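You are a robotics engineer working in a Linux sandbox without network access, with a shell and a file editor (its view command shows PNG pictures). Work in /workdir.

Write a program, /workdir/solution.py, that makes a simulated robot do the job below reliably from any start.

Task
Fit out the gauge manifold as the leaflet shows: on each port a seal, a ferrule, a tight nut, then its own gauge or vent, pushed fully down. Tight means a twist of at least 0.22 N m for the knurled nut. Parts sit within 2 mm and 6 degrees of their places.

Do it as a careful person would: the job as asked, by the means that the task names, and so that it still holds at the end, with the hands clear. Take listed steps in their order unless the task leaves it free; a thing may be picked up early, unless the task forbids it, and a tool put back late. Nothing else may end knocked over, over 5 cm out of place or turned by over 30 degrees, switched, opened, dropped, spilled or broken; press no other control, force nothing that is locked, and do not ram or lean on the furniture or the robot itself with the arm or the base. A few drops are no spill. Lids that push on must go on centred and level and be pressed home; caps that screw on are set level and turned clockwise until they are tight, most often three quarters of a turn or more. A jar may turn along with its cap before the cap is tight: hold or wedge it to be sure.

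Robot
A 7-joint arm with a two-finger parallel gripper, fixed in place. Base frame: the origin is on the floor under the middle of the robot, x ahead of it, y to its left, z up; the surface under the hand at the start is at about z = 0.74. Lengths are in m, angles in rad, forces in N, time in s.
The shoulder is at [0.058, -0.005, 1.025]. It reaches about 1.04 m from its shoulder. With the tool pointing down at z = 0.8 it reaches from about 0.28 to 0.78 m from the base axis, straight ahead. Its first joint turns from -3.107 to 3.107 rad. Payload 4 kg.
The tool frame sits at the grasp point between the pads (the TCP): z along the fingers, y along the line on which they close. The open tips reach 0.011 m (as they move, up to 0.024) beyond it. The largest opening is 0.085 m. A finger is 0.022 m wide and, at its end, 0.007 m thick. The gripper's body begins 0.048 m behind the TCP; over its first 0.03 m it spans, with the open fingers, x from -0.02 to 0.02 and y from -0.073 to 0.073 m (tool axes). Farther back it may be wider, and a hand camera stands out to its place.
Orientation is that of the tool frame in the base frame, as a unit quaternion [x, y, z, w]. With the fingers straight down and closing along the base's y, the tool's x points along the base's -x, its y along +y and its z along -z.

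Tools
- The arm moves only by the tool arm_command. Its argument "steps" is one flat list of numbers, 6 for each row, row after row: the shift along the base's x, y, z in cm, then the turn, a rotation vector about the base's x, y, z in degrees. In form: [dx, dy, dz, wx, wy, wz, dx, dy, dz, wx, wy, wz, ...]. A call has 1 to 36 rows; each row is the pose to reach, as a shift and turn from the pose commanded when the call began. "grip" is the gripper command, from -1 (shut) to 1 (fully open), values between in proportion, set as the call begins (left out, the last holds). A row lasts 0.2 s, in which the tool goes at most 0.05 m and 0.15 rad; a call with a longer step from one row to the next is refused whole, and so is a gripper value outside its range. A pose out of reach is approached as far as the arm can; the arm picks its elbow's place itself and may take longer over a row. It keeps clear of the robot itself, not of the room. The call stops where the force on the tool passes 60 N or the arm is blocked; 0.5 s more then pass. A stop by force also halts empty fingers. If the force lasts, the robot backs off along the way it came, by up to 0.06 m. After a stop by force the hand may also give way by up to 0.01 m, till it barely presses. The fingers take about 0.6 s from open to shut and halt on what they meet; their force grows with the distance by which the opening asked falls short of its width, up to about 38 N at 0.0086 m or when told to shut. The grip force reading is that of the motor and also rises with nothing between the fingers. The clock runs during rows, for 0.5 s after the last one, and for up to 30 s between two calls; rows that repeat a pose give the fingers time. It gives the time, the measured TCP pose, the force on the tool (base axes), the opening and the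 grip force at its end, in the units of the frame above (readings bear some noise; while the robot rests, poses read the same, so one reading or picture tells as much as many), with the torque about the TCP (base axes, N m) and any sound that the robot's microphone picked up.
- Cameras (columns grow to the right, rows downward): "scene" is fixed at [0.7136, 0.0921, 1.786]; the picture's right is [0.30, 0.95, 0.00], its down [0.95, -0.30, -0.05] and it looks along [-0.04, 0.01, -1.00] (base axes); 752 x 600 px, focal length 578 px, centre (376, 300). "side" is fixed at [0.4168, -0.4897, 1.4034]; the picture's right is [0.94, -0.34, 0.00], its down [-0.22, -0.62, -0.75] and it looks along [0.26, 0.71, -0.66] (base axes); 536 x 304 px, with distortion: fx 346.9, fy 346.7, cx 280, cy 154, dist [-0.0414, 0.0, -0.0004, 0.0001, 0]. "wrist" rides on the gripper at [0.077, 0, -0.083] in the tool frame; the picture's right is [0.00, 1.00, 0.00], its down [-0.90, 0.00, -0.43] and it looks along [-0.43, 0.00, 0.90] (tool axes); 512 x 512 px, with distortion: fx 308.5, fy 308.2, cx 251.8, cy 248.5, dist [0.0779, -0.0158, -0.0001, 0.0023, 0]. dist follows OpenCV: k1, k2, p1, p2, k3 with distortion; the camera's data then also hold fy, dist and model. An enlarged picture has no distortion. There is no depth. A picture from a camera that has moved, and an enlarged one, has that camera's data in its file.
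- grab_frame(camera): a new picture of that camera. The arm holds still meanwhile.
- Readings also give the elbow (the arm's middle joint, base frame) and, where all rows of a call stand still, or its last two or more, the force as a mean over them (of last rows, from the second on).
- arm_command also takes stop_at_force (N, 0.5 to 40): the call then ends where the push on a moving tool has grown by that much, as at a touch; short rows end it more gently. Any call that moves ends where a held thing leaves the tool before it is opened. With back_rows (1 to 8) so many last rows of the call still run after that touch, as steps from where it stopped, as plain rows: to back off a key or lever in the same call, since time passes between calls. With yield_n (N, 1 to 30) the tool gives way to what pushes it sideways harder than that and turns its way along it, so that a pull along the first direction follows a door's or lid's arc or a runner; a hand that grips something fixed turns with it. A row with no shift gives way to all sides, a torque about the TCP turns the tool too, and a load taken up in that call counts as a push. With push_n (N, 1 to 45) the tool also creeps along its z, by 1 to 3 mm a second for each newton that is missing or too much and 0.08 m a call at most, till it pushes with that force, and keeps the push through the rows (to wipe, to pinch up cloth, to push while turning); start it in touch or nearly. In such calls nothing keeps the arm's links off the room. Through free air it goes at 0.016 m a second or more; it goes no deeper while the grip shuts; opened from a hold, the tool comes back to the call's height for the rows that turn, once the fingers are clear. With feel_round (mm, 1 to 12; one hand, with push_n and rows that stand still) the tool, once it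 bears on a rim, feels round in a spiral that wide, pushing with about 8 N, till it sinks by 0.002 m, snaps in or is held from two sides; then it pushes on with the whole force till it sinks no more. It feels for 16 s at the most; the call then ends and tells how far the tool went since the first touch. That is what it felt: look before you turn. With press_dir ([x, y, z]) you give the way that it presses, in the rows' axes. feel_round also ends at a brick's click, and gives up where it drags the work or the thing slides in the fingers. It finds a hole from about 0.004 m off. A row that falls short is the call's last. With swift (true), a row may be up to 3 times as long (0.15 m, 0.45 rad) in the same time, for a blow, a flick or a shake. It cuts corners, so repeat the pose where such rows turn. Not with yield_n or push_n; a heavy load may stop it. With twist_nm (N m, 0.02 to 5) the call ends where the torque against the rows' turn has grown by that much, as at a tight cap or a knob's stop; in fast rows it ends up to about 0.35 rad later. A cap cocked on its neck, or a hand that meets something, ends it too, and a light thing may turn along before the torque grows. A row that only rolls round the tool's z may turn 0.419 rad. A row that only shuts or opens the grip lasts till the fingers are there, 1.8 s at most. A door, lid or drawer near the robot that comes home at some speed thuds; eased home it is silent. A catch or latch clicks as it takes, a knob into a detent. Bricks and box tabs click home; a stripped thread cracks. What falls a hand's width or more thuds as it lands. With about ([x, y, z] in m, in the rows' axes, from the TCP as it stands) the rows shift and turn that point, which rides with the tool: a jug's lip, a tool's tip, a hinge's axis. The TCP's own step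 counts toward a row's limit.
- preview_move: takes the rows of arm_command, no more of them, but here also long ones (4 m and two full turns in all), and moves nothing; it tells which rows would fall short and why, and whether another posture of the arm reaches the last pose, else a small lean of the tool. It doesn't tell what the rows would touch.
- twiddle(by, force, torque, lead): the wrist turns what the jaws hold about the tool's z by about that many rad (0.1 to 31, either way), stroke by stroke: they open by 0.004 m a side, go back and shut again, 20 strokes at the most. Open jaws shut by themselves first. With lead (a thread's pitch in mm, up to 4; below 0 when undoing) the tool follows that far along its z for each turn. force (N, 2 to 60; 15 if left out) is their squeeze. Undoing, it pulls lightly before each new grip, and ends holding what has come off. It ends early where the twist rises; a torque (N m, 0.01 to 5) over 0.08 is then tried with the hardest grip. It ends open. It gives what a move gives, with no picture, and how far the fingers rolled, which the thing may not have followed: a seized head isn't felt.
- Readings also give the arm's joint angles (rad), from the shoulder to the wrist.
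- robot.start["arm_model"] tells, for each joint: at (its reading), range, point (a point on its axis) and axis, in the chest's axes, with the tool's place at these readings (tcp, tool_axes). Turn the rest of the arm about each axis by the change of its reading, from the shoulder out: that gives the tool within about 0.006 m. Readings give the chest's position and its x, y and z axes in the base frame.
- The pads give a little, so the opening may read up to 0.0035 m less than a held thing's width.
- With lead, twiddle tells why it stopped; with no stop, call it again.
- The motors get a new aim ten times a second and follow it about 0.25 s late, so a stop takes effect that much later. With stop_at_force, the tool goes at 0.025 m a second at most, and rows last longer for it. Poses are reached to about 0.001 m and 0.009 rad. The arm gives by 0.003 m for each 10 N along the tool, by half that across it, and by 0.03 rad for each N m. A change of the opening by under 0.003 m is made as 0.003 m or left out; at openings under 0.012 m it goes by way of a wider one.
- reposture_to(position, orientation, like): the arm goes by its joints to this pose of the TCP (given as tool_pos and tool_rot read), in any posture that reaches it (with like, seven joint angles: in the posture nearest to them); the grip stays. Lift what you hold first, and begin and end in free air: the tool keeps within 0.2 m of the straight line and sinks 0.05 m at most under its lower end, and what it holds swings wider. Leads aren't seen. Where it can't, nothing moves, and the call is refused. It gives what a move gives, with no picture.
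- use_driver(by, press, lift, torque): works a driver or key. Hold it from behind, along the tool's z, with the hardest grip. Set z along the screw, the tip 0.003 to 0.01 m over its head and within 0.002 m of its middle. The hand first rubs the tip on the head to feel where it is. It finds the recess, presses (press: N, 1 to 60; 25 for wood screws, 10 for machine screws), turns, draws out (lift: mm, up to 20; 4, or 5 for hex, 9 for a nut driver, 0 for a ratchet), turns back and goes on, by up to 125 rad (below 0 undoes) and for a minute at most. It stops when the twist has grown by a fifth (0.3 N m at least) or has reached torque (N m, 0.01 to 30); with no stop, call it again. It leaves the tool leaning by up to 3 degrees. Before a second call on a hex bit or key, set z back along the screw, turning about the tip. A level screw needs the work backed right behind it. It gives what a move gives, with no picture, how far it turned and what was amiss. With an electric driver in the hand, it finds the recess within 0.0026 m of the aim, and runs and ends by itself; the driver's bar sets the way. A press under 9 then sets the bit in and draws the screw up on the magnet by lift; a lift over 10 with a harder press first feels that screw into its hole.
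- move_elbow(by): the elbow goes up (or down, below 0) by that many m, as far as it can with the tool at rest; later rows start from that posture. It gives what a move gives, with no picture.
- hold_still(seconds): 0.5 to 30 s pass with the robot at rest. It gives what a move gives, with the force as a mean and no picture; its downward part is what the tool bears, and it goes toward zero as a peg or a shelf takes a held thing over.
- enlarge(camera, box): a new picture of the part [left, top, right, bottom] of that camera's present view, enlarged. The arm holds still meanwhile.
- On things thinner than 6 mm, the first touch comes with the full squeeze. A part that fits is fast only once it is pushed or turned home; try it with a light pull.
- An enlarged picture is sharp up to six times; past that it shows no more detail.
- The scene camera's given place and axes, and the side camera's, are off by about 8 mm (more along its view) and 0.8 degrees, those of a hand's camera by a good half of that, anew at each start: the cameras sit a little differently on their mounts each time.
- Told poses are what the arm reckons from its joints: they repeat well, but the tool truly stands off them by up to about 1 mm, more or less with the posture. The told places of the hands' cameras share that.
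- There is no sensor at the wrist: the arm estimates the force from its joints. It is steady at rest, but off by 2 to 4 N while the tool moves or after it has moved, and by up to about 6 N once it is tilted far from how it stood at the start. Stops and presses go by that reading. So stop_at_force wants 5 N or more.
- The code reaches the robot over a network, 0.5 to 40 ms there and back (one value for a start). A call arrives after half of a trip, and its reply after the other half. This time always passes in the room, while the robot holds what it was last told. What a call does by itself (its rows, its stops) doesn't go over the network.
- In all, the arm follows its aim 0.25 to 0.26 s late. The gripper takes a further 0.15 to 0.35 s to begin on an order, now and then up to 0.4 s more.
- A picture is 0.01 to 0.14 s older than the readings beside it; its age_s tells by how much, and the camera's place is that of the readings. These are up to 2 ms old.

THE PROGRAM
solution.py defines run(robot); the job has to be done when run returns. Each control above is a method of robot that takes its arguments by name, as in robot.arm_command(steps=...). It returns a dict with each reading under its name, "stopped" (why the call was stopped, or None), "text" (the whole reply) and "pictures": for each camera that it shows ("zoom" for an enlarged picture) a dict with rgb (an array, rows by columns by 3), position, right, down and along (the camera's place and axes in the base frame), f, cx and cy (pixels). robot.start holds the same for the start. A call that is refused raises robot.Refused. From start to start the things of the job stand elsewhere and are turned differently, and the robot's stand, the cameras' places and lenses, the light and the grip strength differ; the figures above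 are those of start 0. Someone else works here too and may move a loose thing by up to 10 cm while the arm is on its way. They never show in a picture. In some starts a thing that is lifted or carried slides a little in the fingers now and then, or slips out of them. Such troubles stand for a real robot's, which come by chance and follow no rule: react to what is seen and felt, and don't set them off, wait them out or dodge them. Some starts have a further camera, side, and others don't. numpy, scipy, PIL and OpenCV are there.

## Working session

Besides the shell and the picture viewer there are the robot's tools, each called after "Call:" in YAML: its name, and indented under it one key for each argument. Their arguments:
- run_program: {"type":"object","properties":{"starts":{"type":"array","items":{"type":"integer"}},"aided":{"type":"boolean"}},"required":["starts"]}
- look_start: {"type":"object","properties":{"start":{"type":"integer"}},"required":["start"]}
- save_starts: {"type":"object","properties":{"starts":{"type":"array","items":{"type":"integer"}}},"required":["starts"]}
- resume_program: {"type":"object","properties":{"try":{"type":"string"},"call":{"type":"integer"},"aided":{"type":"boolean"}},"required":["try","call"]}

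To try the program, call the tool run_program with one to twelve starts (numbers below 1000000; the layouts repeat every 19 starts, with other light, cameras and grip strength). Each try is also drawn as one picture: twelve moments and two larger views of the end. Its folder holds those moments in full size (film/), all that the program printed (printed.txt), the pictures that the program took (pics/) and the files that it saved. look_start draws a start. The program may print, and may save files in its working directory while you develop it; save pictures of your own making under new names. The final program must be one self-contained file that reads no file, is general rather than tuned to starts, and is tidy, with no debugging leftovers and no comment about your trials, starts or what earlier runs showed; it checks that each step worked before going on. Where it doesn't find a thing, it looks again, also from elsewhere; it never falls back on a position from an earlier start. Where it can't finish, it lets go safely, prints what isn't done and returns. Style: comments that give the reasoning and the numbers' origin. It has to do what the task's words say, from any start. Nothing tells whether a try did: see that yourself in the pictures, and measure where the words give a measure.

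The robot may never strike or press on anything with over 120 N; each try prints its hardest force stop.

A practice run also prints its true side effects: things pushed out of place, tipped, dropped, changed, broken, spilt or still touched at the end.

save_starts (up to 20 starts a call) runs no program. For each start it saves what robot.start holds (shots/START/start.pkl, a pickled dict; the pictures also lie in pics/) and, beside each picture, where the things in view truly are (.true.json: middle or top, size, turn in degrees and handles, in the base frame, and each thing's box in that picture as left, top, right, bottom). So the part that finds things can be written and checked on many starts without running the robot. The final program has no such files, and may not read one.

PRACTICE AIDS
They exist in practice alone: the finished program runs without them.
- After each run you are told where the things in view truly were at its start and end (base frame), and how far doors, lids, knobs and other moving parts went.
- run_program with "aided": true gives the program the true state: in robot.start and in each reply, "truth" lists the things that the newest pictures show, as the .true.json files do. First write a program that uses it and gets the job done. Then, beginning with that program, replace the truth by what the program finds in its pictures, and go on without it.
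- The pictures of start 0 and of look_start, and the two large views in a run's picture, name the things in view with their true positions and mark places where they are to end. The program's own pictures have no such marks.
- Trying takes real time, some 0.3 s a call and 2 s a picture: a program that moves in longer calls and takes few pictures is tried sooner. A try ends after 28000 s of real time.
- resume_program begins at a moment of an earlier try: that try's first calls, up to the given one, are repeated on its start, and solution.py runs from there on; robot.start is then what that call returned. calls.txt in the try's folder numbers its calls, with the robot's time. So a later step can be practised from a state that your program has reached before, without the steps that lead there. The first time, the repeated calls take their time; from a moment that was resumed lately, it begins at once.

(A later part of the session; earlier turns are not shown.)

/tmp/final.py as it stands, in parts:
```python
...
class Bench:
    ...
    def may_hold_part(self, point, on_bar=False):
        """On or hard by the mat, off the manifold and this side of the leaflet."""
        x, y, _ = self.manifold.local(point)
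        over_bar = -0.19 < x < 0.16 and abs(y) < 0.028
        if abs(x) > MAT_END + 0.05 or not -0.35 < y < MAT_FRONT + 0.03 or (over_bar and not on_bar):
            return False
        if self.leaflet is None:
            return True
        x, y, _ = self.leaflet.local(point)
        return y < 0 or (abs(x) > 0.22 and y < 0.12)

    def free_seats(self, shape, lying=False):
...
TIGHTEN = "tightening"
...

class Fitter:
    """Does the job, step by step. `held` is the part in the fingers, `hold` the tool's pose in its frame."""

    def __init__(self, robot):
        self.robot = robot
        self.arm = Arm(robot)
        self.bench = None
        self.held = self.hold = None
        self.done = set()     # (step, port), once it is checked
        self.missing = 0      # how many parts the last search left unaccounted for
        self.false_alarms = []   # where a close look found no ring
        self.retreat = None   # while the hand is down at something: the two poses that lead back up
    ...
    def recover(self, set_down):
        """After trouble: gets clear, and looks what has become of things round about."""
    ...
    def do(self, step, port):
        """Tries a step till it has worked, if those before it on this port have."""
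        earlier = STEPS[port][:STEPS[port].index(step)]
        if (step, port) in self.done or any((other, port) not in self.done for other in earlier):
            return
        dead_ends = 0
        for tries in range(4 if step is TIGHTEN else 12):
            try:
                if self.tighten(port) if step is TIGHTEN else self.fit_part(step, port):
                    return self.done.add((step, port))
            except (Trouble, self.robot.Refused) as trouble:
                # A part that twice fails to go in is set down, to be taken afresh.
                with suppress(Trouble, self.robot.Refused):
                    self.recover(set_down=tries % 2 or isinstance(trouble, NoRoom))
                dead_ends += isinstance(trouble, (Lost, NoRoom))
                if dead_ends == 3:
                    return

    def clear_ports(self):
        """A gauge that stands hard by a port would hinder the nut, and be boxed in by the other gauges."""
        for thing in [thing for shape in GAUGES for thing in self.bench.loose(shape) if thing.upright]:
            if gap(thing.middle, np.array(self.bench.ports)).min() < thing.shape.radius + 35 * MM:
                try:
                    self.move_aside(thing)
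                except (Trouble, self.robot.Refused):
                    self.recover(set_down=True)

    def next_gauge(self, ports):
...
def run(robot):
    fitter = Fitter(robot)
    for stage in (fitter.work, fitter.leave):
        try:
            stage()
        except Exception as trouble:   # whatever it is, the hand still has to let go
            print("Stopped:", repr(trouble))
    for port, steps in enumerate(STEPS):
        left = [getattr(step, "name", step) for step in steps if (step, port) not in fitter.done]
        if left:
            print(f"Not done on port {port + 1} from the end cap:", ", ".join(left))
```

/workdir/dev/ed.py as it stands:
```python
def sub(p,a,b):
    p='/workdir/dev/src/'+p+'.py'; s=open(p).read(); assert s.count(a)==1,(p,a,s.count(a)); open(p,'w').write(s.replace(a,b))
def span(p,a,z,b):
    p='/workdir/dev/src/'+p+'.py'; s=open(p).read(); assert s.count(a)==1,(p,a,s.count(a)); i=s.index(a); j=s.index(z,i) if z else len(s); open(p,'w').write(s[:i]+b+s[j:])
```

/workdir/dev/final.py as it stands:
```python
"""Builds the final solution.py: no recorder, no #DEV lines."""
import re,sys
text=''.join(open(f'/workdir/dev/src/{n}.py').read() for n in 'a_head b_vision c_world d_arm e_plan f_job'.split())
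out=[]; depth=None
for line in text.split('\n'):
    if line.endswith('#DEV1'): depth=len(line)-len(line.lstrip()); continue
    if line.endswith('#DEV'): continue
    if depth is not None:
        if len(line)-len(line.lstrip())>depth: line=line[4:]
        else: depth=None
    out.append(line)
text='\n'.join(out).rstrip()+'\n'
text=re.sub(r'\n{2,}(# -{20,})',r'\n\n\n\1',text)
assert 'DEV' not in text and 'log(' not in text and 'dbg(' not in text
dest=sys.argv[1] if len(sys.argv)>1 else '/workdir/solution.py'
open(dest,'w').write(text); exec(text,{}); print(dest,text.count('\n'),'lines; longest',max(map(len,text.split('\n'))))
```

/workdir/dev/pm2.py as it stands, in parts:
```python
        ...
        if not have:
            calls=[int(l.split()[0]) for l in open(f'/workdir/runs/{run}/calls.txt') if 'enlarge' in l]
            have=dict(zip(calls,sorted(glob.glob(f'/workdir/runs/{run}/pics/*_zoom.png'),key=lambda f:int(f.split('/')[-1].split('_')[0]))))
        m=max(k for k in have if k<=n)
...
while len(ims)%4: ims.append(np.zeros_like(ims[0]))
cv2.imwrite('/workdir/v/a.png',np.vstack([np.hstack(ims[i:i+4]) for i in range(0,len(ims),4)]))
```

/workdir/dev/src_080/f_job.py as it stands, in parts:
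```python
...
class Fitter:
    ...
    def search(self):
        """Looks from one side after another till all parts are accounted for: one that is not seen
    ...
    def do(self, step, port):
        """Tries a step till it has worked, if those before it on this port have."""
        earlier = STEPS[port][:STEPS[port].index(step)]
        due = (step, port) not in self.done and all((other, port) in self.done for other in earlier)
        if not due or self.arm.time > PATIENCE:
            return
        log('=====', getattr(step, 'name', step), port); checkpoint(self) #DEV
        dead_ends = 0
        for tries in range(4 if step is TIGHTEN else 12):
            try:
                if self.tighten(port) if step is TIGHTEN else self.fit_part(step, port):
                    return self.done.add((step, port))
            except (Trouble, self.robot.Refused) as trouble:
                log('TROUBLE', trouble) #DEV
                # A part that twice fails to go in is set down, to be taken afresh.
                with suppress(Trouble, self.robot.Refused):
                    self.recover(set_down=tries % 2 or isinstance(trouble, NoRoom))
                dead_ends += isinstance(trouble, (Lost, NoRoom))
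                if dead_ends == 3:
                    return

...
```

```bash
cd /workdir && python3 - <<'E'
import sys; sys.path.insert(0,'dev')
from ed import *
sub('f_job','''                log('TROUBLE', trouble) #DEV
''','''                log('TROUBLE', trouble) #DEV
                print(f"Port {port + 1}, {name_of(step)}: {trouble}")
''')
sub('f_job','''                except (Trouble, self.robot.Refused):
                    self.recover(set_down=True)
''','''                except (Trouble, self.robot.Refused) as trouble:
                    print(f"Setting the {thing.shape.name} aside: {trouble}")
                    self.recover(set_down=True)
''')
sub('f_job','''            return True
        bench.fitted[port].remove(shape)
''','''            return True
        print(f"Port {port + 1}, {shape.name}: not in its place")
        bench.fitted[port].remove(shape)
''')
sub('f_job','''

class Fitter:
''','''

def name_of(step):
    return step if step is TIGHTEN else step.name


class Fitter:
''')
sub('f_job','left = [getattr(step, "name", step) for','left = [name_of(step) for')
E
python3 dev/final.py && python3 dev/unused.py solution.py && diff dev/solution_080.py solution.py; cp solution.py dev/solution_081.py; rm -rf dev/src_081; cp -r dev/src dev/src_081
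```

```text
/workdir/solution.py 2063 lines; longest 120
unused def run
1286a1287,1290
> def name_of(step):
>     return step if step is TIGHTEN else step.name
> 
> 
1846a1851
>         print(f"Port {port + 1}, {shape.name}: not in its place")
1985a1991
>                 print(f"Port {port + 1}, {name_of(step)}: {trouble}")
1999c2005,2006
<                 except (Trouble, self.robot.Refused):
---
>                 except (Trouble, self.robot.Refused) as trouble:
>                     print(f"Setting the {thing.shape.name} aside: {trouble}")
2054c2061
<         left = [getattr(step, "name", step) for step in steps if (step, port) not in fitter.done]
---
>         left = [name_of(step) for step in steps if (step, port) not in fitter.done]
```

Call:
run_program:
  starts: [1036,1037,1038,1039,1040,1041,1042,1043,1044,1045,1046,1047]

```text
start 1036: the program ran to its end; ended at 1031 s after 490 calls; force stops 0; side effects: none; picture: runs/081_start1036/film.png
truly, at the start (base frame, m): rubber seal middle [0.674, -0.267, 0.757], turned -77.0 degrees; brass ferrule middle [0.53, 0.326, 0.745], turned 81.0 degrees; thermal gauge middle [0.758, 0.216, 0.794], turned 149.0 degrees; rubber seal middle [0.66, -0.209, 0.757], turned -77.0 degrees; brass ferrule middle [0.596, 0.065, 0.745], turned 21.0 degrees; thermocouple gauge middle [0.476, 0.046, 0.793], turned 165.0 degrees; rubber seal middle [0.616, -0.281, 0.757], turned -77.0 degrees; brass ferrule middle [0.77, 0.057, 0.745], turned -173.0 degrees; cold cathode gauge middle [0.56, 0.138, 0.795], turned 76.0 degrees; rubber seal middle [0.602, -0.223, 0.757], turned -77.0 degrees; brass ferrule middle [0.821, 0.427, 0.745], turned -154.0 degrees; vent fitting middle [0.821, 0.364, 0.786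], turned 72.0 degrees; knurled nut middle [0.548, -0.07, 0.749], turned 34.0 degrees; knurled nut middle [0.582, 0.238, 0.749], turned -29.0 degrees; knurled nut middle [0.805, -0.32, 0.749], turned 141.0 degrees; knurled nut middle [0.497, -0.186, 0.749], turned 109.0 degrees
truly, at the end (base frame, m): rubber seal middle [0.685, 0.1, 0.81], turned -79.0 degrees; brass ferrule middle [0.685, 0.1, 0.817], turned 81.0 degrees; thermal gauge middle [0.685, 0.18, 0.85], turned 150.0 degrees; rubber seal middle [0.685, 0.02, 0.81], turned -84.0 degrees; brass ferrule middle [0.685, 0.02, 0.817], turned 31.0 degrees; thermocouple gauge middle [0.685, 0.1, 0.849], turned -155.0 degrees; rubber seal middle [0.685, 0.18, 0.81], turned -81.0 degrees; brass ferrule middle [0.685, -0.06, 0.817], turned -173.0 degrees; cold cathode gauge middle [0.685, 0.02, 0.851], turned 54.0 degrees; rubber seal middle [0.685, -0.06, 0.81], turned -76.0 degrees; brass ferrule middle [0.685, 0.18, 0.817], turned 146.0 degrees; vent fitting middle [0.685, -0.06, 0.842], turned 83.0 degrees; knurled nut middle [0.685, 0.02, 0.817], turned 4.0 degrees; knurled nut middle [0.685, -0.06, 0.817], turned -82.0 degrees; knurled nut middle [0.685, 0.18, 0.817], turned 118.0 degrees; knurled nut middle [0.685, 0.1, 0.817], turned 86.0 degrees

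start 1037: the program ran to its end; ended at 1011 s after 492 calls; force stops 0; side effects: none; picture: runs/081_start1037/film.png
truly, at the start (base frame, m): rubber seal middle [0.642, -0.217, 0.757], turned -93.0 degrees; brass ferrule middle [0.629, 0.117, 0.745], turned -102.0 degrees; thermal gauge middle [0.659, 0.309, 0.794], turned 102.0 degrees; rubber seal middle [0.644, -0.157, 0.757], turned -93.0 degrees; brass ferrule middle [0.489, 0.114, 0.745], turned 121.0 degrees; thermocouple gauge middle [0.489, 0.478, 0.793], turned 53.0 degrees; rubber seal middle [0.582, -0.214, 0.757], turned -93.0 degrees; brass ferrule middle [0.396, 0.302, 0.745], turned 70.0 degrees; cold cathode gauge middle [0.458, 0.312, 0.795], turned -94.0 degrees; rubber seal middle [0.585, -0.154, 0.757], turned -93.0 degrees; brass ferrule middle [0.466, -0.004, 0.745], turned 132.0 degrees; vent fitting middle [0.785, 0.376, 0.786], turned 1.0 degrees; knurled nut middle [0.52, -0.074, 0.749], turned -10.0 degrees; knurled nut middle [0.563, 0.292, 0.749], turned 34.0 degrees; knurled nut middle [0.481, 0.246, 0.749], turned -174.0 degrees; knurled nut middle [0.481, -0.185, 0.749], turned -20.0 degrees
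truly, at the end (base frame, m): thermal gauge middle [0.585, 0.23, 0.85], turned 93.0 degrees; brass ferrule middle [0.585, -0.01, 0.817], turned 119.0 degrees; thermocouple gauge middle [0.585, 0.15, 0.849], turned 63.0 degrees; brass ferrule middle [0.585, 0.23, 0.817], turned 98.0 degrees; cold cathode gauge middle [0.585, 0.07, 0.851], turned -94.0 degrees; brass ferrule middle [0.585, 0.07, 0.817], turned 133.0 degrees; vent fitting middle [0.585, -0.01, 0.842], turned -3.0 degrees; knurled nut middle [0.585, -0.01, 0.817], turned -38.0 degrees; knurled nut middle [0.585, 0.23, 0.817], turned -82.0 degrees; knurled nut middle [0.585, 0.15, 0.817], turned -157.0 degrees; knurled nut middle [0.585, 0.07, 0.817], turned -22.0 degrees; seal board middle [0.613, -0.185, 0.747], turned -93.0 degrees; leaflet middle [0.857, 0.067, 0.873], turned -78.0 degrees

start 1038: the program ran to its end; ended at 1343 s after 665 calls; force stops 0; side effects: none; picture: runs/081_start1038/film.png
truly, at the start (base frame, m): rubber seal middle [0.729, -0.082, 0.757], turned -74.0 degrees; brass ferrule middle [0.543, 0.226, 0.745], turned -26.0 degrees; thermal gauge middle [0.398, 0.524, 0.76], turned -121.0 degrees; rubber seal middle [0.712, -0.024, 0.757], turned -74.0 degrees; brass ferrule middle [0.695, 0.172, 0.745], turned 153.0 degrees; thermocouple gauge middle [0.373, 0.459, 0.793], turned -63.0 degrees; rubber seal middle [0.671, -0.098, 0.757], turned -74.0 degrees; brass ferrule middle [0.667, 0.41, 0.745], turned 112.0 degrees; cold cathode gauge middle [0.476, 0.417, 0.765], turned -116.0 degrees; rubber seal middle [0.655, -0.04, 0.757], turned -74.0 degrees; brass ferrule middle [0.455, 0.185, 0.745], turned 35.0 degrees; vent fitting middle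 [0.344, 0.621, 0.754], turned -162.0 degrees; knurled nut middle [0.517, 0.043, 0.749], turned -105.0 degrees; knurled nut middle [0.411, 0.349, 0.749], turned -148.0 degrees; knurled nut middle [0.651, 0.093, 0.749], turned -177.0 degrees; knurled nut middle [0.436, -0.048, 0.749], turned -61.0 degrees
truly, at the end (base frame, m): brass ferrule middle [0.585, 0.3, 0.817], turned -16.0 degrees; thermal gauge middle [0.585, 0.38, 0.85], turned 96.0 degrees; brass ferrule middle [0.585, 0.14, 0.817], turned 152.0 degrees; thermocouple gauge middle [0.585, 0.3, 0.849], turned -94.0 degrees; brass ferrule middle [0.585, 0.38, 0.817], turned 66.0 degrees; cold cathode gauge middle [0.585, 0.22, 0.851], turned -95.0 degrees; brass ferrule middle [0.585, 0.22, 0.817], turned 35.0 degrees; vent fitting middle [0.585, 0.14, 0.842], turned 154.0 degrees; knurled nut middle [0.585, 0.3, 0.817], turned -73.0 degrees; knurled nut middle [0.585, 0.14, 0.817], turned -172.0 degrees; knurled nut middle [0.585, 0.22, 0.817], turned 157.0 degrees; knurled nut middle [0.585, 0.38, 0.817], turned -74.0 degrees; seal board middle [0.692, -0.061, 0.747], turned -74.0 degrees; leaflet middle [0.841, 0.347, 0.873], turned -91.0 degrees
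Port 2, seal: stopped in row 6: the held thing left the tool; the commanded pose is now the measured one
Port 2, seal: not in its place
Port 2, seal: stopped in row 6: the held thing left the tool; the commanded pose is now the measured one
Port 2, seal: not in its place
Port 2, seal: not in its place
Port 3, ferrule: the ferrule does not lie as it seemed to

start 1039: the program ran to its end; ended at 1049 s after 490 calls; force stops 0; side effects: none; picture: runs/081_start1039/film.png
truly, at the start (base frame, m): rubber seal middle [0.734, -0.182, 0.757], turned -113.0 degrees; brass ferrule middle [0.585, 0.008, 0.745], turned -151.0 degrees; thermal gauge middle [0.589, 0.123, 0.794], turned 118.0 degrees; rubber seal middle [0.758, -0.127, 0.757], turned -113.0 degrees; brass ferrule middle [0.773, 0.216, 0.745], turned -120.0 degrees; thermocouple gauge middle [0.571, 0.254, 0.793], turned 16.0 degrees; rubber seal middle [0.679, -0.159, 0.757], turned -113.0 degrees; brass ferrule middle [0.526, 0.128, 0.745], turned -133.0 degrees; cold cathode gauge middle [0.776, 0.462, 0.795], turned -6.0 degrees; rubber seal middle [0.702, -0.104, 0.757], turned -113.0 degrees; brass ferrule middle [0.549, 0.479, 0.745], turned -141.0 degrees; vent fitting middle [0.576, 0.41, 0.786], turned 172.0 degrees; knurled nut middle [0.767, 0.321, 0.749], turned 138.0 degrees; knurled nut middle [0.771, 0.005, 0.749], turned -141.0 degrees; knurled nut middle [0.56, -0.064, 0.749], turned -141.0 degrees; knurled nut middle [0.75, 0.11, 0.749], turned -48.0 degrees
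truly, at the end (base frame, m): brass ferrule middle [0.686, 0.04, 0.817], turned -153.0 degrees; thermal gauge middle [0.685, 0.28, 0.85], turned 121.0 degrees; brass ferrule middle [0.685, 0.2, 0.817], turned -120.0 degrees; thermocouple gauge middle [0.685, 0.2, 0.849], turned 6.0 degrees; brass ferrule middle [0.685, 0.28, 0.817], turned -133.0 degrees; cold cathode gauge middle [0.685, 0.12, 0.851], turned 19.0 degrees; brass ferrule middle [0.685, 0.12, 0.817], turned 180.0 degrees; vent fitting middle [0.685, 0.04, 0.842], turned 162.0 degrees; knurled nut middle [0.685, 0.2, 0.817], turned 82.0 degrees; knurled nut middle [0.685, 0.04, 0.817], turned -170.0 degrees; knurled nut middle [0.685, 0.12, 0.817], turned -167.0 degrees; knurled nut middle [0.685, 0.28, 0.817], turned -60.0 degrees; leaflet middle [0.937, 0.227, 0.873], turned -86.0 degrees; seal board middle [0.718, -0.143, 0.747], turned -113.0 degrees; gauge holder middle [0.689, 0.445, 0.754], turned -83.0 degrees

start 1040: the program ran to its end; ended at 1050 s after 497 calls; force stops 0; side effects: none; picture: runs/081_start1040/film.png
truly, at the start (base frame, m): rubber seal middle [0.627, -0.187, 0.757], turned -93.0 degrees; brass ferrule middle [0.568, 0.089, 0.745], turned 124.0 degrees; thermal gauge middle [0.545, 0.254, 0.794], turned -43.0 degrees; rubber seal middle [0.63, -0.127, 0.757], turned -93.0 degrees; brass ferrule middle [0.519, 0.056, 0.745], turned 5.0 degrees; thermocouple gauge middle [0.558, 0.423, 0.793], turned -57.0 degrees; rubber seal middle [0.567, -0.184, 0.757], turned -93.0 degrees; brass ferrule middle [0.581, 0.349, 0.745], turned -104.0 degrees; cold cathode gauge middle [0.749, 0.149, 0.795], turned -83.0 degrees; rubber seal middle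 [0.57, -0.124, 0.757], turned -93.0 degrees; brass ferrule middle [0.854, 0.237, 0.745], turned -164.0 degrees; vent fitting middle [0.639, 0.261, 0.786], turned 131.0 degrees; knurled nut middle [0.493, -0.151, 0.749], turned 15.0 degrees; knurled nut middle [0.47, -0.275, 0.749], turned 122.0 degrees; knurled nut middle [0.75, -0.144, 0.749], turned 36.0 degrees; knurled nut middle [0.561, -0.261, 0.749], turned -123.0 degrees
truly, at the end (base frame, m): rubber seal middle [0.685, 0.1, 0.81], turned -88.0 degrees; brass ferrule middle [0.685, 0.02, 0.817], turned 126.0 degrees; thermal gauge middle [0.685, 0.18, 0.85], turned -43.0 degrees; rubber seal middle [0.685, 0.019, 0.81], turned -94.0 degrees; brass ferrule middle [0.685, -0.06, 0.817], turned 5.0 degrees; thermocouple gauge middle [0.685, 0.1, 0.849], turned -39.0 degrees; rubber seal middle [0.684, 0.18, 0.81], turned -94.0 degrees; brass ferrule middle [0.685, 0.1, 0.817], turned -133.0 degrees; cold cathode gauge middle [0.685, 0.02, 0.851], turned -82.0 degrees; rubber seal middle [0.685, -0.06, 0.81], turned -90.0 degrees; brass ferrule middle [0.685, 0.18, 0.817], turned -175.0 degrees; vent fitting middle [0.685, -0.06, 0.842], turned 102.0 degrees; knurled nut middle [0.685, 0.02, 0.817], turned -16.0 degrees; knurled nut middle [0.685, 0.18, 0.817], turned 122.0 degrees; knurled nut middle [0.685, -0.06, 0.817], turned 11.0 degrees; knurled nut middle [0.685, 0.1, 0.817], turned -147.0 degrees
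Port 1, ferrule: the ferrule does not lie as it seemed to

start 1041: the program ran to its end; ended at 1126 s after 543 calls; force stops 0; side effects: none; picture: runs/081_start1041/film.png
truly, at the start (base frame, m): rubber seal middle [0.727, -0.2, 0.757], turned -99.0 degrees; brass ferrule middle [0.55, -0.07, 0.745], turned -33.0 degrees; thermal gauge middle [0.64, 0.527, 0.794], turned -82.0 degrees; rubber seal middle [0.736, -0.141, 0.757], turned -99.0 degrees; brass ferrule middle [0.563, 0.08, 0.745], turned -140.0 degrees; thermocouple gauge middle [0.575, 0.234, 0.793], turned -18.0 degrees; rubber seal middle [0.668, -0.191, 0.757], turned -99.0 degrees; brass ferrule middle [0.766, 0.222, 0.745], turned 42.0 degrees; cold cathode gauge middle [0.755, 0.303, 0.795], turned -104.0 degrees; rubber seal middle [0.677, -0.132, 0.757], turned -99.0 degrees; brass ferrule middle [0.483, 0.323, 0.745], turned -24.0 degrees; vent fitting middle [0.495, 0.424, 0.786], turned 6.0 degrees; knurled nut middle [0.461, -0.043, 0.749], turned 99.0 degrees; knurled nut middle [0.633, 0.099, 0.749], turned -66.0 degrees; knurled nut middle [0.554, -0.154, 0.749], turned 163.0 degrees; knurled nut middle [0.566, 0.001, 0.749], turned -30.0 degrees
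truly, at the end (base frame, m): brass ferrule middle [0.685, 0.07, 0.817], turned -33.0 degrees; thermal gauge middle [0.685, 0.23, 0.85], turned -102.0 degrees; brass ferrule middle [0.685, -0.01, 0.817], turned -140.0 degrees; thermocouple gauge middle [0.685, 0.15, 0.849], turned -28.0 degrees; rubber seal middle [0.685, 0.15, 0.81], turned -92.0 degrees; brass ferrule middle [0.685, 0.23, 0.817], turned 32.0 degrees; cold cathode gauge middle [0.685, 0.07, 0.851], turned -104.0 degrees; rubber seal middle [0.685, -0.01, 0.81], turned -99.0 degrees; brass ferrule middle [0.685, 0.15, 0.817], turned -24.0 degrees; vent fitting middle [0.685, -0.01, 0.842], turned 11.0 degrees; knurled nut middle [0.685, 0.23, 0.817], turned 82.0 degrees; knurled nut middle [0.685, 0.07, 0.817], turned -79.0 degrees; knurled nut middle [0.685, 0.15, 0.817], turned 165.0 degrees; knurled nut middle [0.685, -0.01, 0.817], turned -35.0 degrees; gauge holder middle [0.695, 0.41, 0.754], turned -90.0 degrees; leaflet middle [0.917, 0.014, 0.873], turned -93.0 degrees
Port 4, seal: not in its place
Port 1, nut: the nut does not lie as it seemed to

start 1042: the program ran to its end; ended at 1046 s after 503 calls; force stops 0; side effects: none; picture: runs/081_start1042/film.png
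truly, at the start (base frame, m): rubber seal middle [0.665, -0.076, 0.757], turned -58.0 degrees; brass ferrule middle [0.416, 0.224, 0.745], turned 170.0 degrees; thermal gauge middle [0.473, 0.514, 0.794], turned -101.0 degrees; rubber seal middle [0.633, -0.025, 0.757], turned -58.0 degrees; brass ferrule middle [0.684, 0.231, 0.745], turned 63.0 degrees; thermocouple gauge middle [0.544, 0.392, 0.793], turned 31.0 degrees; rubber seal middle [0.614, -0.108, 0.757], turned -58.0 degrees; brass ferrule middle [0.572, 0.231, 0.745], turned 33.0 degrees; cold cathode gauge middle [0.531, 0.313, 0.795], turned 143.0 degrees; rubber seal middle [0.582, -0.057, 0.757], turned -58.0 degrees; brass ferrule middle [0.464, 0.267, 0.745], turned 166.0 degrees; vent fitting middle [0.591, 0.636, 0.786], turned -7.0 degrees; knurled nut middle [0.484, 0.087, 0.749], turned 70.0 degrees; knurled nut middle [0.549, 0.148, 0.749], turned -99.0 degrees; knurled nut middle [0.468, -0.142, 0.749], turned -74.0 degrees; knurled nut middle [0.501, -0.05, 0.749], turned 3.0 degrees
truly, at the end (base frame, m): brass ferrule middle [0.635, 0.33, 0.817], turned 169.0 degrees; thermal gauge middle [0.635, 0.33, 0.85], turned -99.0 degrees; thermocouple gauge middle [0.635, 0.25, 0.849], turned 10.0 degrees; brass ferrule middle [0.635, 0.25, 0.817], turned 54.0 degrees; cold cathode gauge middle [0.635, 0.17, 0.851], turned 143.0 degrees; brass ferrule middle [0.635, 0.17, 0.817], turned 176.0 degrees; vent fitting middle [0.635, 0.09, 0.842], turned -7.0 degrees; knurled nut middle [0.635, 0.33, 0.817], turned 74.0 degrees; knurled nut middle [0.635, 0.09, 0.817], turned -125.0 degrees; knurled nut middle [0.635, 0.25, 0.817], turned -110.0 degrees; knurled nut middle [0.635, 0.17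, 0.817], turned -40.0 degrees; seal board middle [0.623, -0.067, 0.747], turned -58.0 degrees; leaflet middle [0.888, 0.134, 0.873], turned -81.0 degrees
Port 3, nut: the nut does not lie as it seemed to

start 1043: the program ran to its end; ended at 1547 s after 1284 calls; force stops 0; side effects: none; picture: runs/081_start1043/film.png
truly, at the start (base frame, m): rubber seal middle [0.617, -0.231, 0.757], turned -76.0 degrees; brass ferrule middle [0.533, 0.052, 0.745], turned -138.0 degrees; thermal gauge middle [0.483, 0.49, 0.794], turned 121.0 degrees; rubber seal middle [0.603, -0.173, 0.757], turned -76.0 degrees; brass ferrule middle [0.678, 0.031, 0.745], turned -115.0 degrees; thermocouple gauge middle [0.667, 0.264, 0.793], turned 170.0 degrees; rubber seal middle [0.559, -0.245, 0.757], turned -76.0 degrees; brass ferrule middle [0.651, 0.107, 0.745], turned -83.0 degrees; cold cathode gauge middle [0.386, 0.378, 0.795], turned 75.0 degrees; rubber seal middle [0.545, -0.187, 0.757], turned -76.0 degrees; brass ferrule middle [0.444, -0.05, 0.745], turned -47.0 degrees; vent fitting middle [0.442, 0.145, 0.786], turned -105.0 degrees; knurled nut middle [0.407, -0.122, 0.749], turned -1.0 degrees; knurled nut middle [0.675, 0.201, 0.749], turned 51.0 degrees; knurled nut middle [0.76, -0.244, 0.749], turned 58.0 degrees; knurled nut middle [0.502, -0.322, 0.749], turned 78.0 degrees
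truly, at the end (base frame, m): rubber seal middle [-0.078, -0.168, 0.059], turned 21.0 degrees; brass ferrule middle [0.585, -0.06, 0.817], turned -137.0 degrees; thermal gauge middle [0.483, 0.49, 0.794], turned 121.0 degrees; rubber seal middle [0.585, 0.1, 0.81], turned 68.0 degrees; brass ferrule middle [0.585, 0.02, 0.817], turned -136.0 degrees; thermocouple gauge middle [0.585, 0.1, 0.849], turned 163.0 degrees; rubber seal middle [0.585, 0.02, 0.81], turned -80.0 degrees; brass ferrule middle [0.651, 0.107, 0.745], turned -83.0 degrees; cold cathode gauge middle [0.585, 0.02, 0.851], turned 65.0 degrees; rubber seal middle [0.585, -0.061, 0.81], turned -80.0 degrees; brass ferrule middle [0.585, 0.1, 0.817], turned -46.0 degrees; vent fitting middle [0.585, -0.06, 0.842], turned -108.0 degrees; knurled nut middle [0.407, -0.122, 0.749], turned -1.0 degrees; knurled nut middle [0.585, 0.02, 0.817], turned -30.0 degrees; knurled nut middle [0.585, 0.1, 0.817], turned 47.0 degrees; knurled nut middle [0.585, -0.06, 0.817], turned 61.0 degrees
Port 2, seal: not in its place
Port 2, seal: stopped in row 7: the held thing left the tool; the commanded pose is now the measured one
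Port 2, seal: not in its place
Port 3, seal: not in its place
Port 3, seal: stopped in row 5: the held thing left the tool; the commanded pose is now the measured one
Port 3, seal: not in its place
Port 4, seal: not in its place
Port 4, seal: no loose seal is to be seen
Port 4, seal: not in its place
Port 4, seal: no loose seal is to be seen
Port 4, seal: not in its place
Port 4, seal: no loose seal is to be seen
Port 4, seal: not in its place
Port 4, seal: no loose seal is to be seen
Port 4, seal: not in its place
Port 4, seal: no loose seal is to be seen
Port 4, seal: not in its place
Port 4, seal: no loose seal is to be seen
Not done on port 4 from the end cap: seal, ferrule, nut, tightening, thermal gauge

start 1044: the program ran to its end; ended at 1474 s after 776 calls; force stops 1, the hardest at 60 N; side effects: none; picture: runs/081_start1044/film.png
truly, at the start (base frame, m): rubber seal middle [0.701, -0.187, 0.757], turned -102.0 degrees; brass ferrule middle [0.516, 0.282, 0.745], turned 55.0 degrees; thermal gauge middle [0.877, 0.398, 0.794], turned 172.0 degrees; rubber seal middle [0.713, -0.129, 0.757], turned -102.0 degrees; brass ferrule middle [0.473, 0.198, 0.745], turned 87.0 degrees; thermocouple gauge middle [0.717, 0.548, 0.793], turned -31.0 degrees; rubber seal middle [0.642, -0.175, 0.757], turned -102.0 degrees; brass ferrule middle [0.484, 0.392, 0.745], turned 139.0 degrees; cold cathode gauge middle [0.564, 0.197, 0.795], turned -106.0 degrees; rubber seal middle [0.655, -0.117, 0.757], turned -102.0 degrees; brass ferrule middle [0.805, 0.418, 0.745], turned 121.0 degrees; vent fitting middle [0.722, 0.137, 0.786], turned -58.0 degrees; knurled nut middle [0.579, 0.106, 0.749], turned 151.0 degrees; knurled nut middle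 [0.791, -0.284, 0.749], turned 143.0 degrees; knurled nut middle [0.567, -0.133, 0.749], turned 129.0 degrees; knurled nut middle [0.507, 0.058, 0.749], turned 46.0 degrees
truly, at the end (base frame, m): rubber seal middle [0.685, 0.07, 0.81], turned -113.0 degrees; brass ferrule middle [0.685, 0.15, 0.817], turned 66.0 degrees; thermal gauge middle [0.685, 0.23, 0.85], turned 130.0 degrees; rubber seal middle [0.685, 0.15, 0.81], turned -120.0 degrees; brass ferrule middle [0.685, 0.07, 0.817], turned 75.0 degrees; thermocouple gauge middle [0.685, 0.149, 0.849], turned -91.0 degrees; rubber seal middle [0.685, -0.01, 0.81], turned -103.0 degrees; brass ferrule middle [0.685, -0.01, 0.817], turned 128.0 degrees; cold cathode gauge middle [0.685, 0.07, 0.851], turned -106.0 degrees; rubber seal middle [0.685, 0.23, 0.81], turned 86.0 degrees; brass ferrule middle [0.685, 0.23, 0.817], turned 91.0 degrees; vent fitting middle [0.685, -0.01, 0.842], turned -65.0 degrees; knurled nut middle [0.685, 0.07, 0.817], turned 118.0 degrees; knurled nut middle [0.685, 0.23, 0.817], turned 157.0 degrees; knurled nut middle [0.685, -0.01, 0.817], turned 103.0 degrees; knurled nut middle [0.685, 0.15, 0.817], turned 20.0 degrees
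Setting the vent fitting aside: stopped in row 6: the held thing left the tool; the commanded pose is now the measured one
Port 2, nut: stopped in row 9: the held thing left the tool; the commanded pose is now the measured one
Port 2, nut: not in its place
Port 2, nut: the nut does not lie as it seemed to
Port 2, nut: stopped in row 5: the held thing left the tool; the commanded pose is now the measured one
Port 2, nut: the nut does not lie as it seemed to

start 1045: the program ran to its end; ended at 1201 s after 591 calls; force stops 0; side effects: none; picture: runs/081_start1045/film.png
truly, at the start (base frame, m): rubber seal middle [0.741, -0.128, 0.757], turned -98.0 degrees; brass ferrule middle [0.728, 0.135, 0.745], turned 113.0 degrees; thermal gauge middle [0.585, 0.206, 0.794], turned 79.0 degrees; rubber seal middle [0.749, -0.069, 0.757], turned -98.0 degrees; brass ferrule middle [0.511, 0.061, 0.745], turned -15.0 degrees; thermocouple gauge middle [0.634, 0.291, 0.793], turned 178.0 degrees; rubber seal middle [0.682, -0.12, 0.757], turned -98.0 degrees; brass ferrule middle [0.571, 0.437, 0.745], turned 134.0 degrees; cold cathode gauge middle [0.795, 0.562, 0.795], turned -150.0 degrees; rubber seal middle [0.69, -0.061, 0.757], turned -98.0 degrees; brass ferrule middle [0.554, 0.274, 0.745], turned 85.0 degrees; vent fitting middle [0.812, 0.394, 0.786], turned 4.0 degrees; knurled nut middle [0.581, 0.083, 0.749], turned 25.0 degrees; knurled nut middle [0.777, 0.028, 0.749], turned -146.0 degrees; knurled nut middle [0.786, 0.149, 0.749], turned -101.0 degrees; knurled nut middle [0.575, -0.137, 0.749], turned -13.0 degrees
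truly, at the end (base frame, m): rubber seal middle [0.685, 0.2, 0.81], turned -79.0 degrees; brass ferrule middle [0.685, 0.28, 0.817], turned 114.0 degrees; thermal gauge middle [0.685, 0.28, 0.85], turned 79.0 degrees; rubber seal middle [0.685, 0.04, 0.81], turned 94.0 degrees; brass ferrule middle [0.685, 0.12, 0.817], turned -15.0 degrees; thermocouple gauge middle [0.685, 0.2, 0.849], turned 179.0 degrees; rubber seal middle [0.685, 0.12, 0.81], turned -91.0 degrees; cold cathode gauge middle [0.685, 0.12, 0.851], turned -120.0 degrees; rubber seal middle [0.685, 0.28, 0.81], turned -36.0 degrees; brass ferrule middle [0.685, 0.2, 0.817], turned 115.0 degrees; vent fitting middle [0.685, 0.04, 0.842], turned 14.0 degrees; knurled nut middle [0.685, 0.04, 0.817], turned 7.0 degrees; knurled nut middle [0.685, 0.28, 0.817], turned -96.0 degrees; knurled nut middle [0.685, 0.2, 0.817], turned -120.0 degrees; knurled nut middle [0.685, 0.12, 0.817], turned -34.0 degrees; leaflet middle [0.964, 0.121, 0.873], turned -78.0 degrees
Port 1, seal: not in its place
Port 1, seal: the seal does not lie as it seemed to

start 1046: the program ran to its end; ended at 1014 s after 488 calls; force stops 0; side effects: none; picture: runs/081_start1046/film.png
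truly, at the start (base frame, m): rubber seal middle [0.644, -0.123, 0.757], turned -124.0 degrees; brass ferrule middle [0.633, 0.076, 0.745], turned -145.0 degrees; thermal gauge middle [0.671, 0.284, 0.794], turned 43.0 degrees; rubber seal middle [0.678, -0.073, 0.757], turned -124.0 degrees; brass ferrule middle [0.687, 0.142, 0.745], turned -100.0 degrees; thermocouple gauge middle [0.766, 0.567, 0.793], turned 91.0 degrees; rubber seal middle [0.595, -0.089, 0.757], turned -124.0 degrees; brass ferrule middle [0.452, 0.607, 0.745], turned 88.0 degrees; cold cathode gauge middle [0.625, 0.462, 0.795], turned -105.0 degrees; rubber seal middle [0.629, -0.039, 0.757], turned -124.0 degrees; brass ferrule middle [0.418, 0.119, 0.745], turned -125.0 degrees; vent fitting middle [0.402, 0.415, 0.786], turned 146.0 degrees; knurled nut middle [0.474, 0.449, 0.749], turned -63.0 degrees; knurled nut middle [0.496, 0.269, 0.749], turned -69.0 degrees; knurled nut middle [0.459, -0.074, 0.749], turned -170.0 degrees; knurled nut middle [0.423, 0.013, 0.749], turned 77.0 degrees
truly, at the end (base frame, m): rubber seal middle [0.585, 0.38, 0.81], turned -72.0 degrees; brass ferrule middle [0.585, 0.22, 0.817], turned -134.0 degrees; thermal gauge middle [0.585, 0.38, 0.85], turned 41.0 degrees; rubber seal middle [0.585, 0.3, 0.81], turned -82.0 degrees; brass ferrule middle [0.585, 0.14, 0.817], turned -102.0 degrees; thermocouple gauge middle [0.585, 0.3, 0.849], turned 37.0 degrees; rubber seal middle [0.585, 0.22, 0.81], turned -81.0 degrees; brass ferrule middle [0.585, 0.3, 0.817], turned 88.0 degrees; cold cathode gauge middle [0.585, 0.22, 0.851], turned -105.0 degrees; rubber seal middle [0.585, 0.14, 0.81], turned -92.0 degrees; brass ferrule middle [0.586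, 0.38, 0.817], turned -124.0 degrees; vent fitting middle [0.585, 0.14, 0.842], turned 146.0 degrees; knurled nut middle [0.585, 0.22, 0.817], turned -120.0 degrees; knurled nut middle [0.585, 0.14, 0.817], turned -82.0 degrees; knurled nut middle [0.585, 0.38, 0.817], turned 176.0 degrees; knurled nut middle [0.585, 0.3, 0.817], turned 66.0 degrees

start 1047: the program ran to its end; ended at 1100 s after 510 calls; force stops 0; side effects: none; picture: runs/081_start1047/film.png
truly, at the start (base frame, m): rubber seal middle [0.702, -0.128, 0.757], turned -98.0 degrees; brass ferrule middle [0.422, 0.264, 0.745], turned 147.0 degrees; thermal gauge middle [0.691, 0.646, 0.794], turned 3.0 degrees; rubber seal middle [0.711, -0.069, 0.757], turned -98.0 degrees; brass ferrule middle [0.572, -0.065, 0.745], turned 161.0 degrees; thermocouple gauge middle [0.518, 0.265, 0.793], turned 33.0 degrees; rubber seal middle [0.643, -0.12, 0.757], turned -98.0 degrees; brass ferrule middle [0.468, 0.203, 0.745], turned 25.0 degrees; cold cathode gauge middle [0.809, 0.632, 0.795], turned 105.0 degrees; rubber seal middle [0.651, -0.06, 0.757], turned -98.0 degrees; brass ferrule middle [0.553, 0.412, 0.745], turned 172.0 degrees; vent fitting middle [0.542, 0.216, 0.754], turned 111.0 degrees; knurled nut middle [0.58, 0.026, 0.749], turned 101.0 degrees; knurled nut middle [0.726, 0.014, 0.749], turned 23.0 degrees; knurled nut middle [0.495, 0.12, 0.749], turned 173.0 degrees; knurled nut middle [0.542, -0.195, 0.749], turned 93.0 degrees
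truly, at the end (base frame, m): rubber seal middle [0.636, 0.33, 0.81], turned -78.0 degrees; brass ferrule middle [0.635, 0.33, 0.817], turned 146.0 degrees; thermal gauge middle [0.635, 0.33, 0.85], turned 39.0 degrees; rubber seal middle [0.635, 0.17, 0.81], turned -88.0 degrees; brass ferrule middle [0.635, 0.169, 0.817], turned 162.0 degrees; thermocouple gauge middle [0.635, 0.25, 0.849], turned 52.0 degrees; rubber seal middle [0.635, 0.25, 0.81], turned -78.0 degrees; brass ferrule middle [0.635, 0.25, 0.817], turned 26.0 degrees; cold cathode gauge middle [0.635, 0.17, 0.851], turned 155.0 degrees; rubber seal middle [0.635, 0.09, 0.81], turned -90.0 degrees; brass ferrule middle [0.635, 0.09, 0.817], turned 162.0 degrees; vent fitting middle [0.635, 0.09, 0.842], turned 70.0 degrees; knurled nut middle [0.635, 0.09, 0.817], turned 69.0 degrees; knurled nut middle [0.635, 0.17, 0.817], turned 8.0 degrees; knurled nut middle [0.635, 0.25, 0.817], turned 152.0 degrees; knurled nut middle [0.635, 0.33, 0.817], turned 101.0 degrees
```

```bash
cd /workdir; cat > dev/pm3.py <<'E'
"""pm3.py RUN a b [size] : all zoom pictures of calls a..b"""
import sys,cv2,numpy as np,glob
run,a,b=sys.argv[1],int(sys.argv[2]),int(sys.argv[3]); S=int(sys.argv[4]) if len(sys.argv)>4 else 230
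calls=[int(l.split()[0]) for l in open(f'/workdir/runs/{run}/calls.txt') if 'enlarge' in l]
have=dict(zip(calls,sorted(glob.glob(f'/workdir/runs/{run}/pics/*_zoom.png'),key=lambda f:int(f.split('/')[-1].split('_')[0]))))
ims=[]
for m,f in have.items():
    if a<=m<=b and not (m-1 in have and m-2 in have):
        im=cv2.resize(cv2.imread(f),(S,S),interpolation=cv2.INTER_AREA); cv2.putText(im,'%d'%m,(5,20),0,0.7,(0,0,255),2); ims.append(im)
W=1610//S
while len(ims)%W: ims.append(np.zeros_like(ims[0]))
cv2.imwrite('/workdir/v/a.png',np.vstack([np.hstack(ims[i:i+W]) for i in range(0,len(ims),W)]))
E
python3 dev/pm3.py 081_start1043 35 190 200
```

```text
(no output)
```

View /workdir/v/a.png

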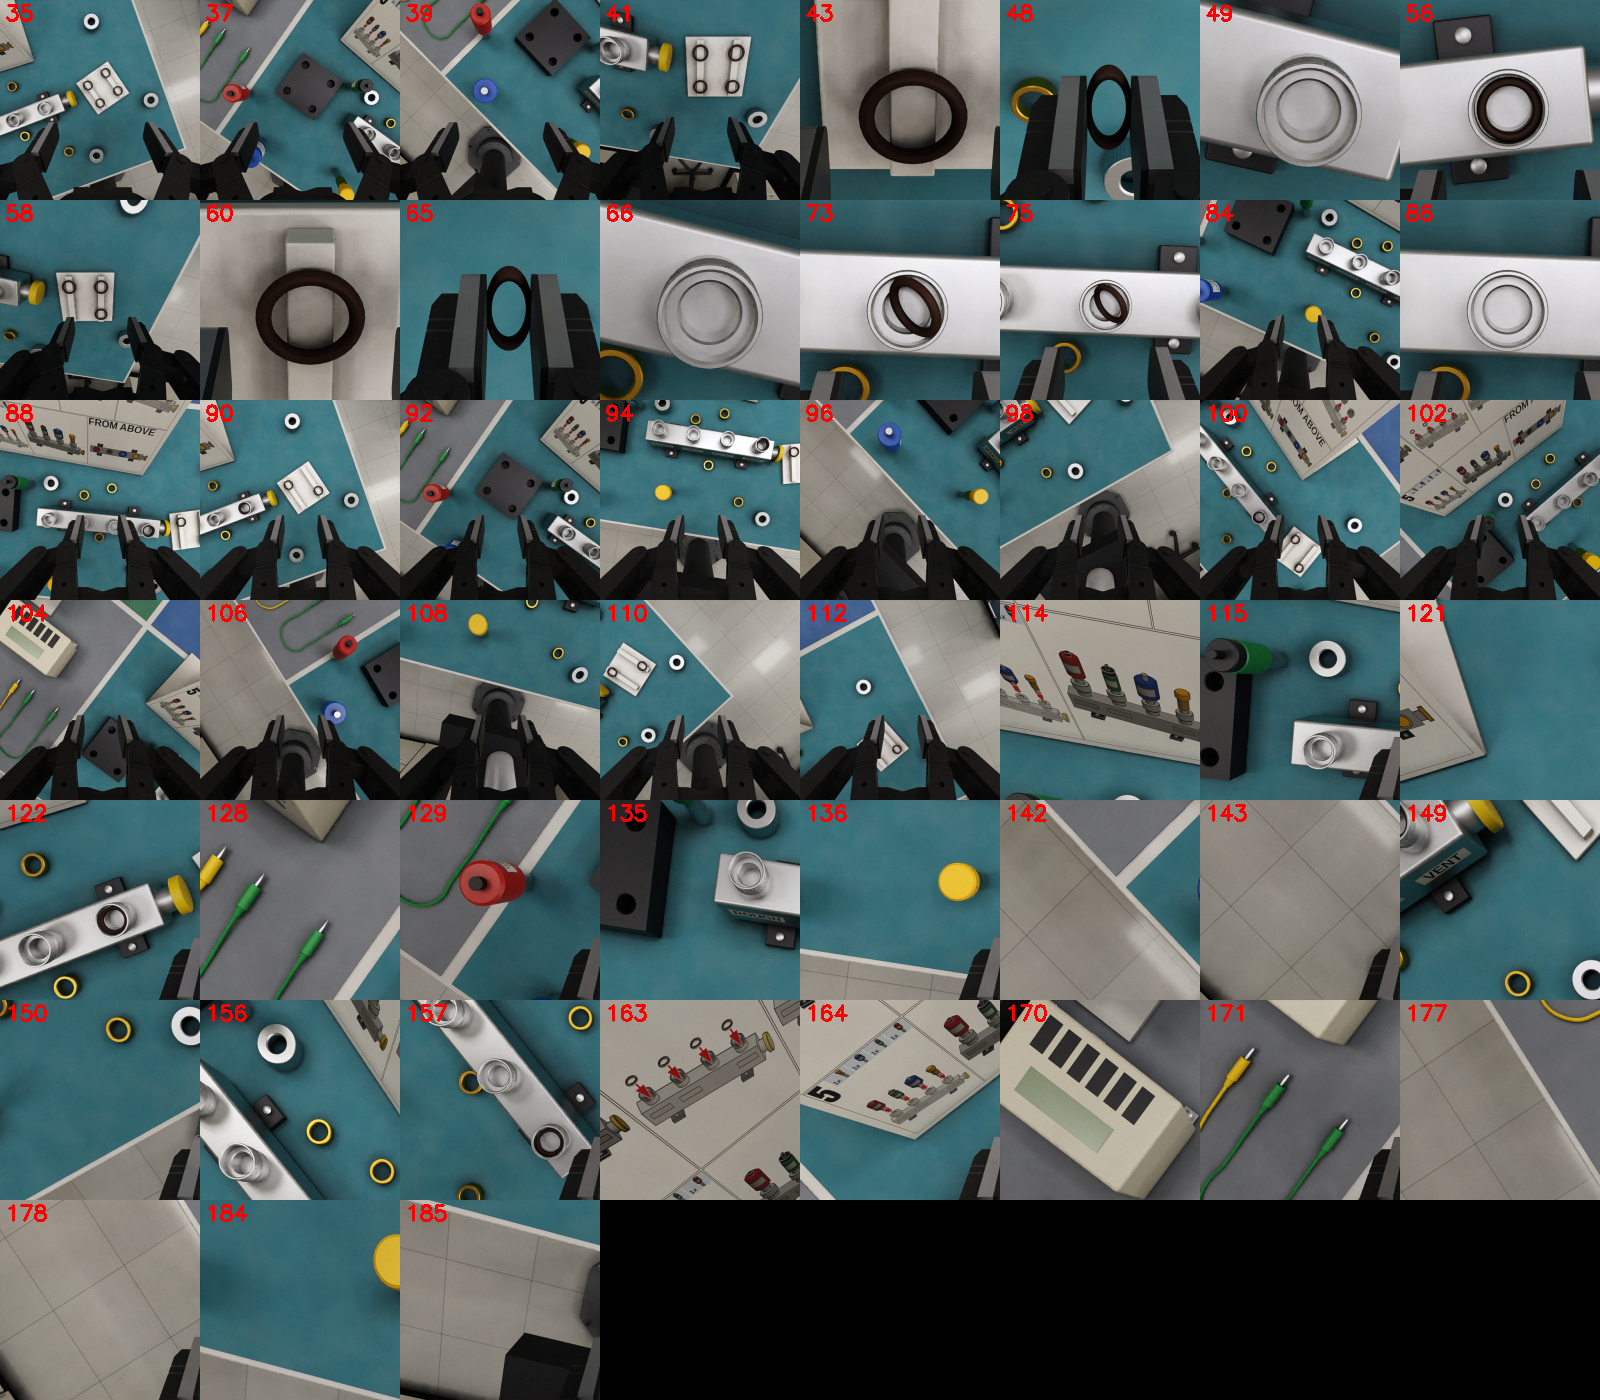

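```bash
cd /workdir && python3 - <<'E'
import glob,re,collections,numpy as np
for b in sorted({f.split('/')[1][:3] for f in glob.glob('runs/0[2-7]*_start*/log.txt')}):
    n=bad=0; L=[]
    for f in sorted(glob.glob(f'runs/{b}_start*/log.txt')):
        put=None
        for l in open(f):
            if '] hold seal' in l: put=l
            if 'TROUBLE' in l: put=None
            if '] inspect seal' in l and put:
                n+=1
                if not re.search(r'\[0\. 0\. 0\.\]',l): bad+=1; L.append(f.split('/')[1][4:]+l.split()[0])
                put=None
    if n>=8: print(b,n,bad,L[:8])
E
cat dev/src/x13.py; ls dev/src_0*/f_job.py | while read f; do echo $f $(grep -A8 "def let_go" $f | grep "arm.grip" | tr -s ' ' | tr '\n' ';'); done
```

```text
026 8 8 ['start0[43]', 'start0[59]', 'start0[75]', 'start0[91]', 'start7[43]', 'start7[59]', 'start7[75]', 'start7[91]']
029 32 32 ['start1[43]', 'start1[59]', 'start1[75]', 'start1[91]', 'start10[43]', 'start10[59]', 'start10[75]', 'start10[91]']
034 48 1 ['start33[78]']
036 42 1 ['start50[126]']
038 51 4 ['start62[69]', 'start65[111]', 'start69[77]', 'start69[162]']
039 45 2 ['start59[311]', 'start72[123]']
051 49 2 ['start109[117]', 'start120[99]']
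053 48 0 []
054 49 1 ['start133[48]']
056 8 0 []
058 49 1 ['start1006[69]']
063 49 1 ['start171[85]']
065 8 0 []
068 27 1 ['start197[67]']
077 38 0 []

def _work(self):
    if self.bench is None:
        self.find_bench(); self.calibrate(); self.survey(); self.search()
    for port in range(4): self.do(SEAL, port)
Fitter.work = _work
dev/src_026/f_job.py self.arm.grip(open_width(self.held));
dev/src_029/f_job.py self.arm.grip(open_width(self.held));
dev/src_034/f_job.py self.arm.grip(self.arm.width + MM); self.arm.grip(open_width(self.held));
dev/src_035/f_job.py self.arm.grip(self.arm.width + MM); self.arm.grip(open_width(self.held));
dev/src_036/f_job.py self.arm.grip(self.arm.width + MM); self.arm.grip(open_width(self.held));
dev/src_038/f_job.py self.arm.grip(self.arm.width + MM); self.arm.grip(open_width(self.held));
dev/src_039/f_job.py self.arm.grip(self.arm.width + MM); self.arm.grip(open_width(self.held));
dev/src_051/f_job.py self.arm.grip(self.arm.width + MM); self.arm.grip(open_width(self.held));
dev/src_053/f_job.py self.arm.grip(self.arm.width + MM); self.arm.grip(open_width(self.held));
dev/src_055/f_job.py self.arm.grip(self.arm.width + 3.5 dev pics runs shots solution.py start0 v MM); self.arm.grip(open_width(self.held));
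dev/src_058/f_job.py self.arm.grip(self.arm.width + 3.5 dev pics runs shots solution.py start0 v MM); self.arm.grip(open_width(self.held));
dev/src_062/f_job.py self.arm.grip(self.arm.width + 3.5 dev pics runs shots solution.py start0 v MM); self.arm.grip(open_width(self.held));
dev/src_064/f_job.py self.arm.grip(self.arm.width + 3.5 dev pics runs shots solution.py start0 v MM); self.arm.grip(open_width(self.held));
dev/src_069/f_job.py self.arm.grip(self.arm.width + 3.5 dev pics runs shots solution.py start0 v MM); self.arm.grip(open_width(self.held));
dev/src_077/f_job.py self.arm.grip(self.arm.width + 3.5 dev pics runs shots solution.py start0 v MM); self.arm.grip(open_width(self.held));
dev/src_080/f_job.py self.arm.grip(self.arm.width + 3.5 dev pics runs shots solution.py start0 v MM); self.arm.grip(open_width(self.held));
dev/src_081/f_job.py self.arm.grip(self.arm.width + 3.5 dev pics runs shots solution.py start0 v MM); self.arm.grip(open_width(self.held));
```

```bash
cd /workdir && cat > dev/pm4.py <<'E'
"""hold / inspect picture pairs of the seal puts"""
import sys,cv2,numpy as np,glob
S=100; ims=[]
for d in sorted(glob.glob(f'/workdir/runs/{sys.argv[1]}_start*')):
    calls=[int(l.split()[0]) for l in open(d+'/calls.txt') if 'enlarge' in l]
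    have=dict(zip(calls,sorted(glob.glob(d+'/pics/*_zoom.png'),key=lambda f:int(f.split('/')[-1].split('_')[0]))))
    row=[]
    for m in calls:
        if m>36 and m+1 in have and m-1 not in have and m+8 in have and not any(k in have for k in range(m+2,m+8)):
            a=cv2.imread(have[m]); 
            hsv=cv2.cvtColor(a,cv2.COLOR_BGR2HSV); c=a[a.shape[0]//4:-a.shape[0]//4,a.shape[1]*2//5:-a.shape[1]*2//5].astype(int)
            if len(row)>=4 and ((c[...,2]-c[...,0]>50).mean()>0.1 or len(row)>=8): break
            im=np.hstack([cv2.resize(cv2.imread(have[k]),(S,S),interpolation=cv2.INTER_AREA) for k in (m,m+8)]); cv2.putText(im,d[-4:]+':%d'%m,(2,12),0,0.45,(0,0,255),1); row.append(im)
    ims+=row
W=8
while len(ims)%W: ims.append(np.zeros_like(ims[0]))
cv2.imwrite('/workdir/v/a.png',np.vstack([np.hstack(ims[i:i+W]) for i in range(0,len(ims),W)]))
E
python3 dev/pm4.py '08[01]'
```

```text
(no output)
```

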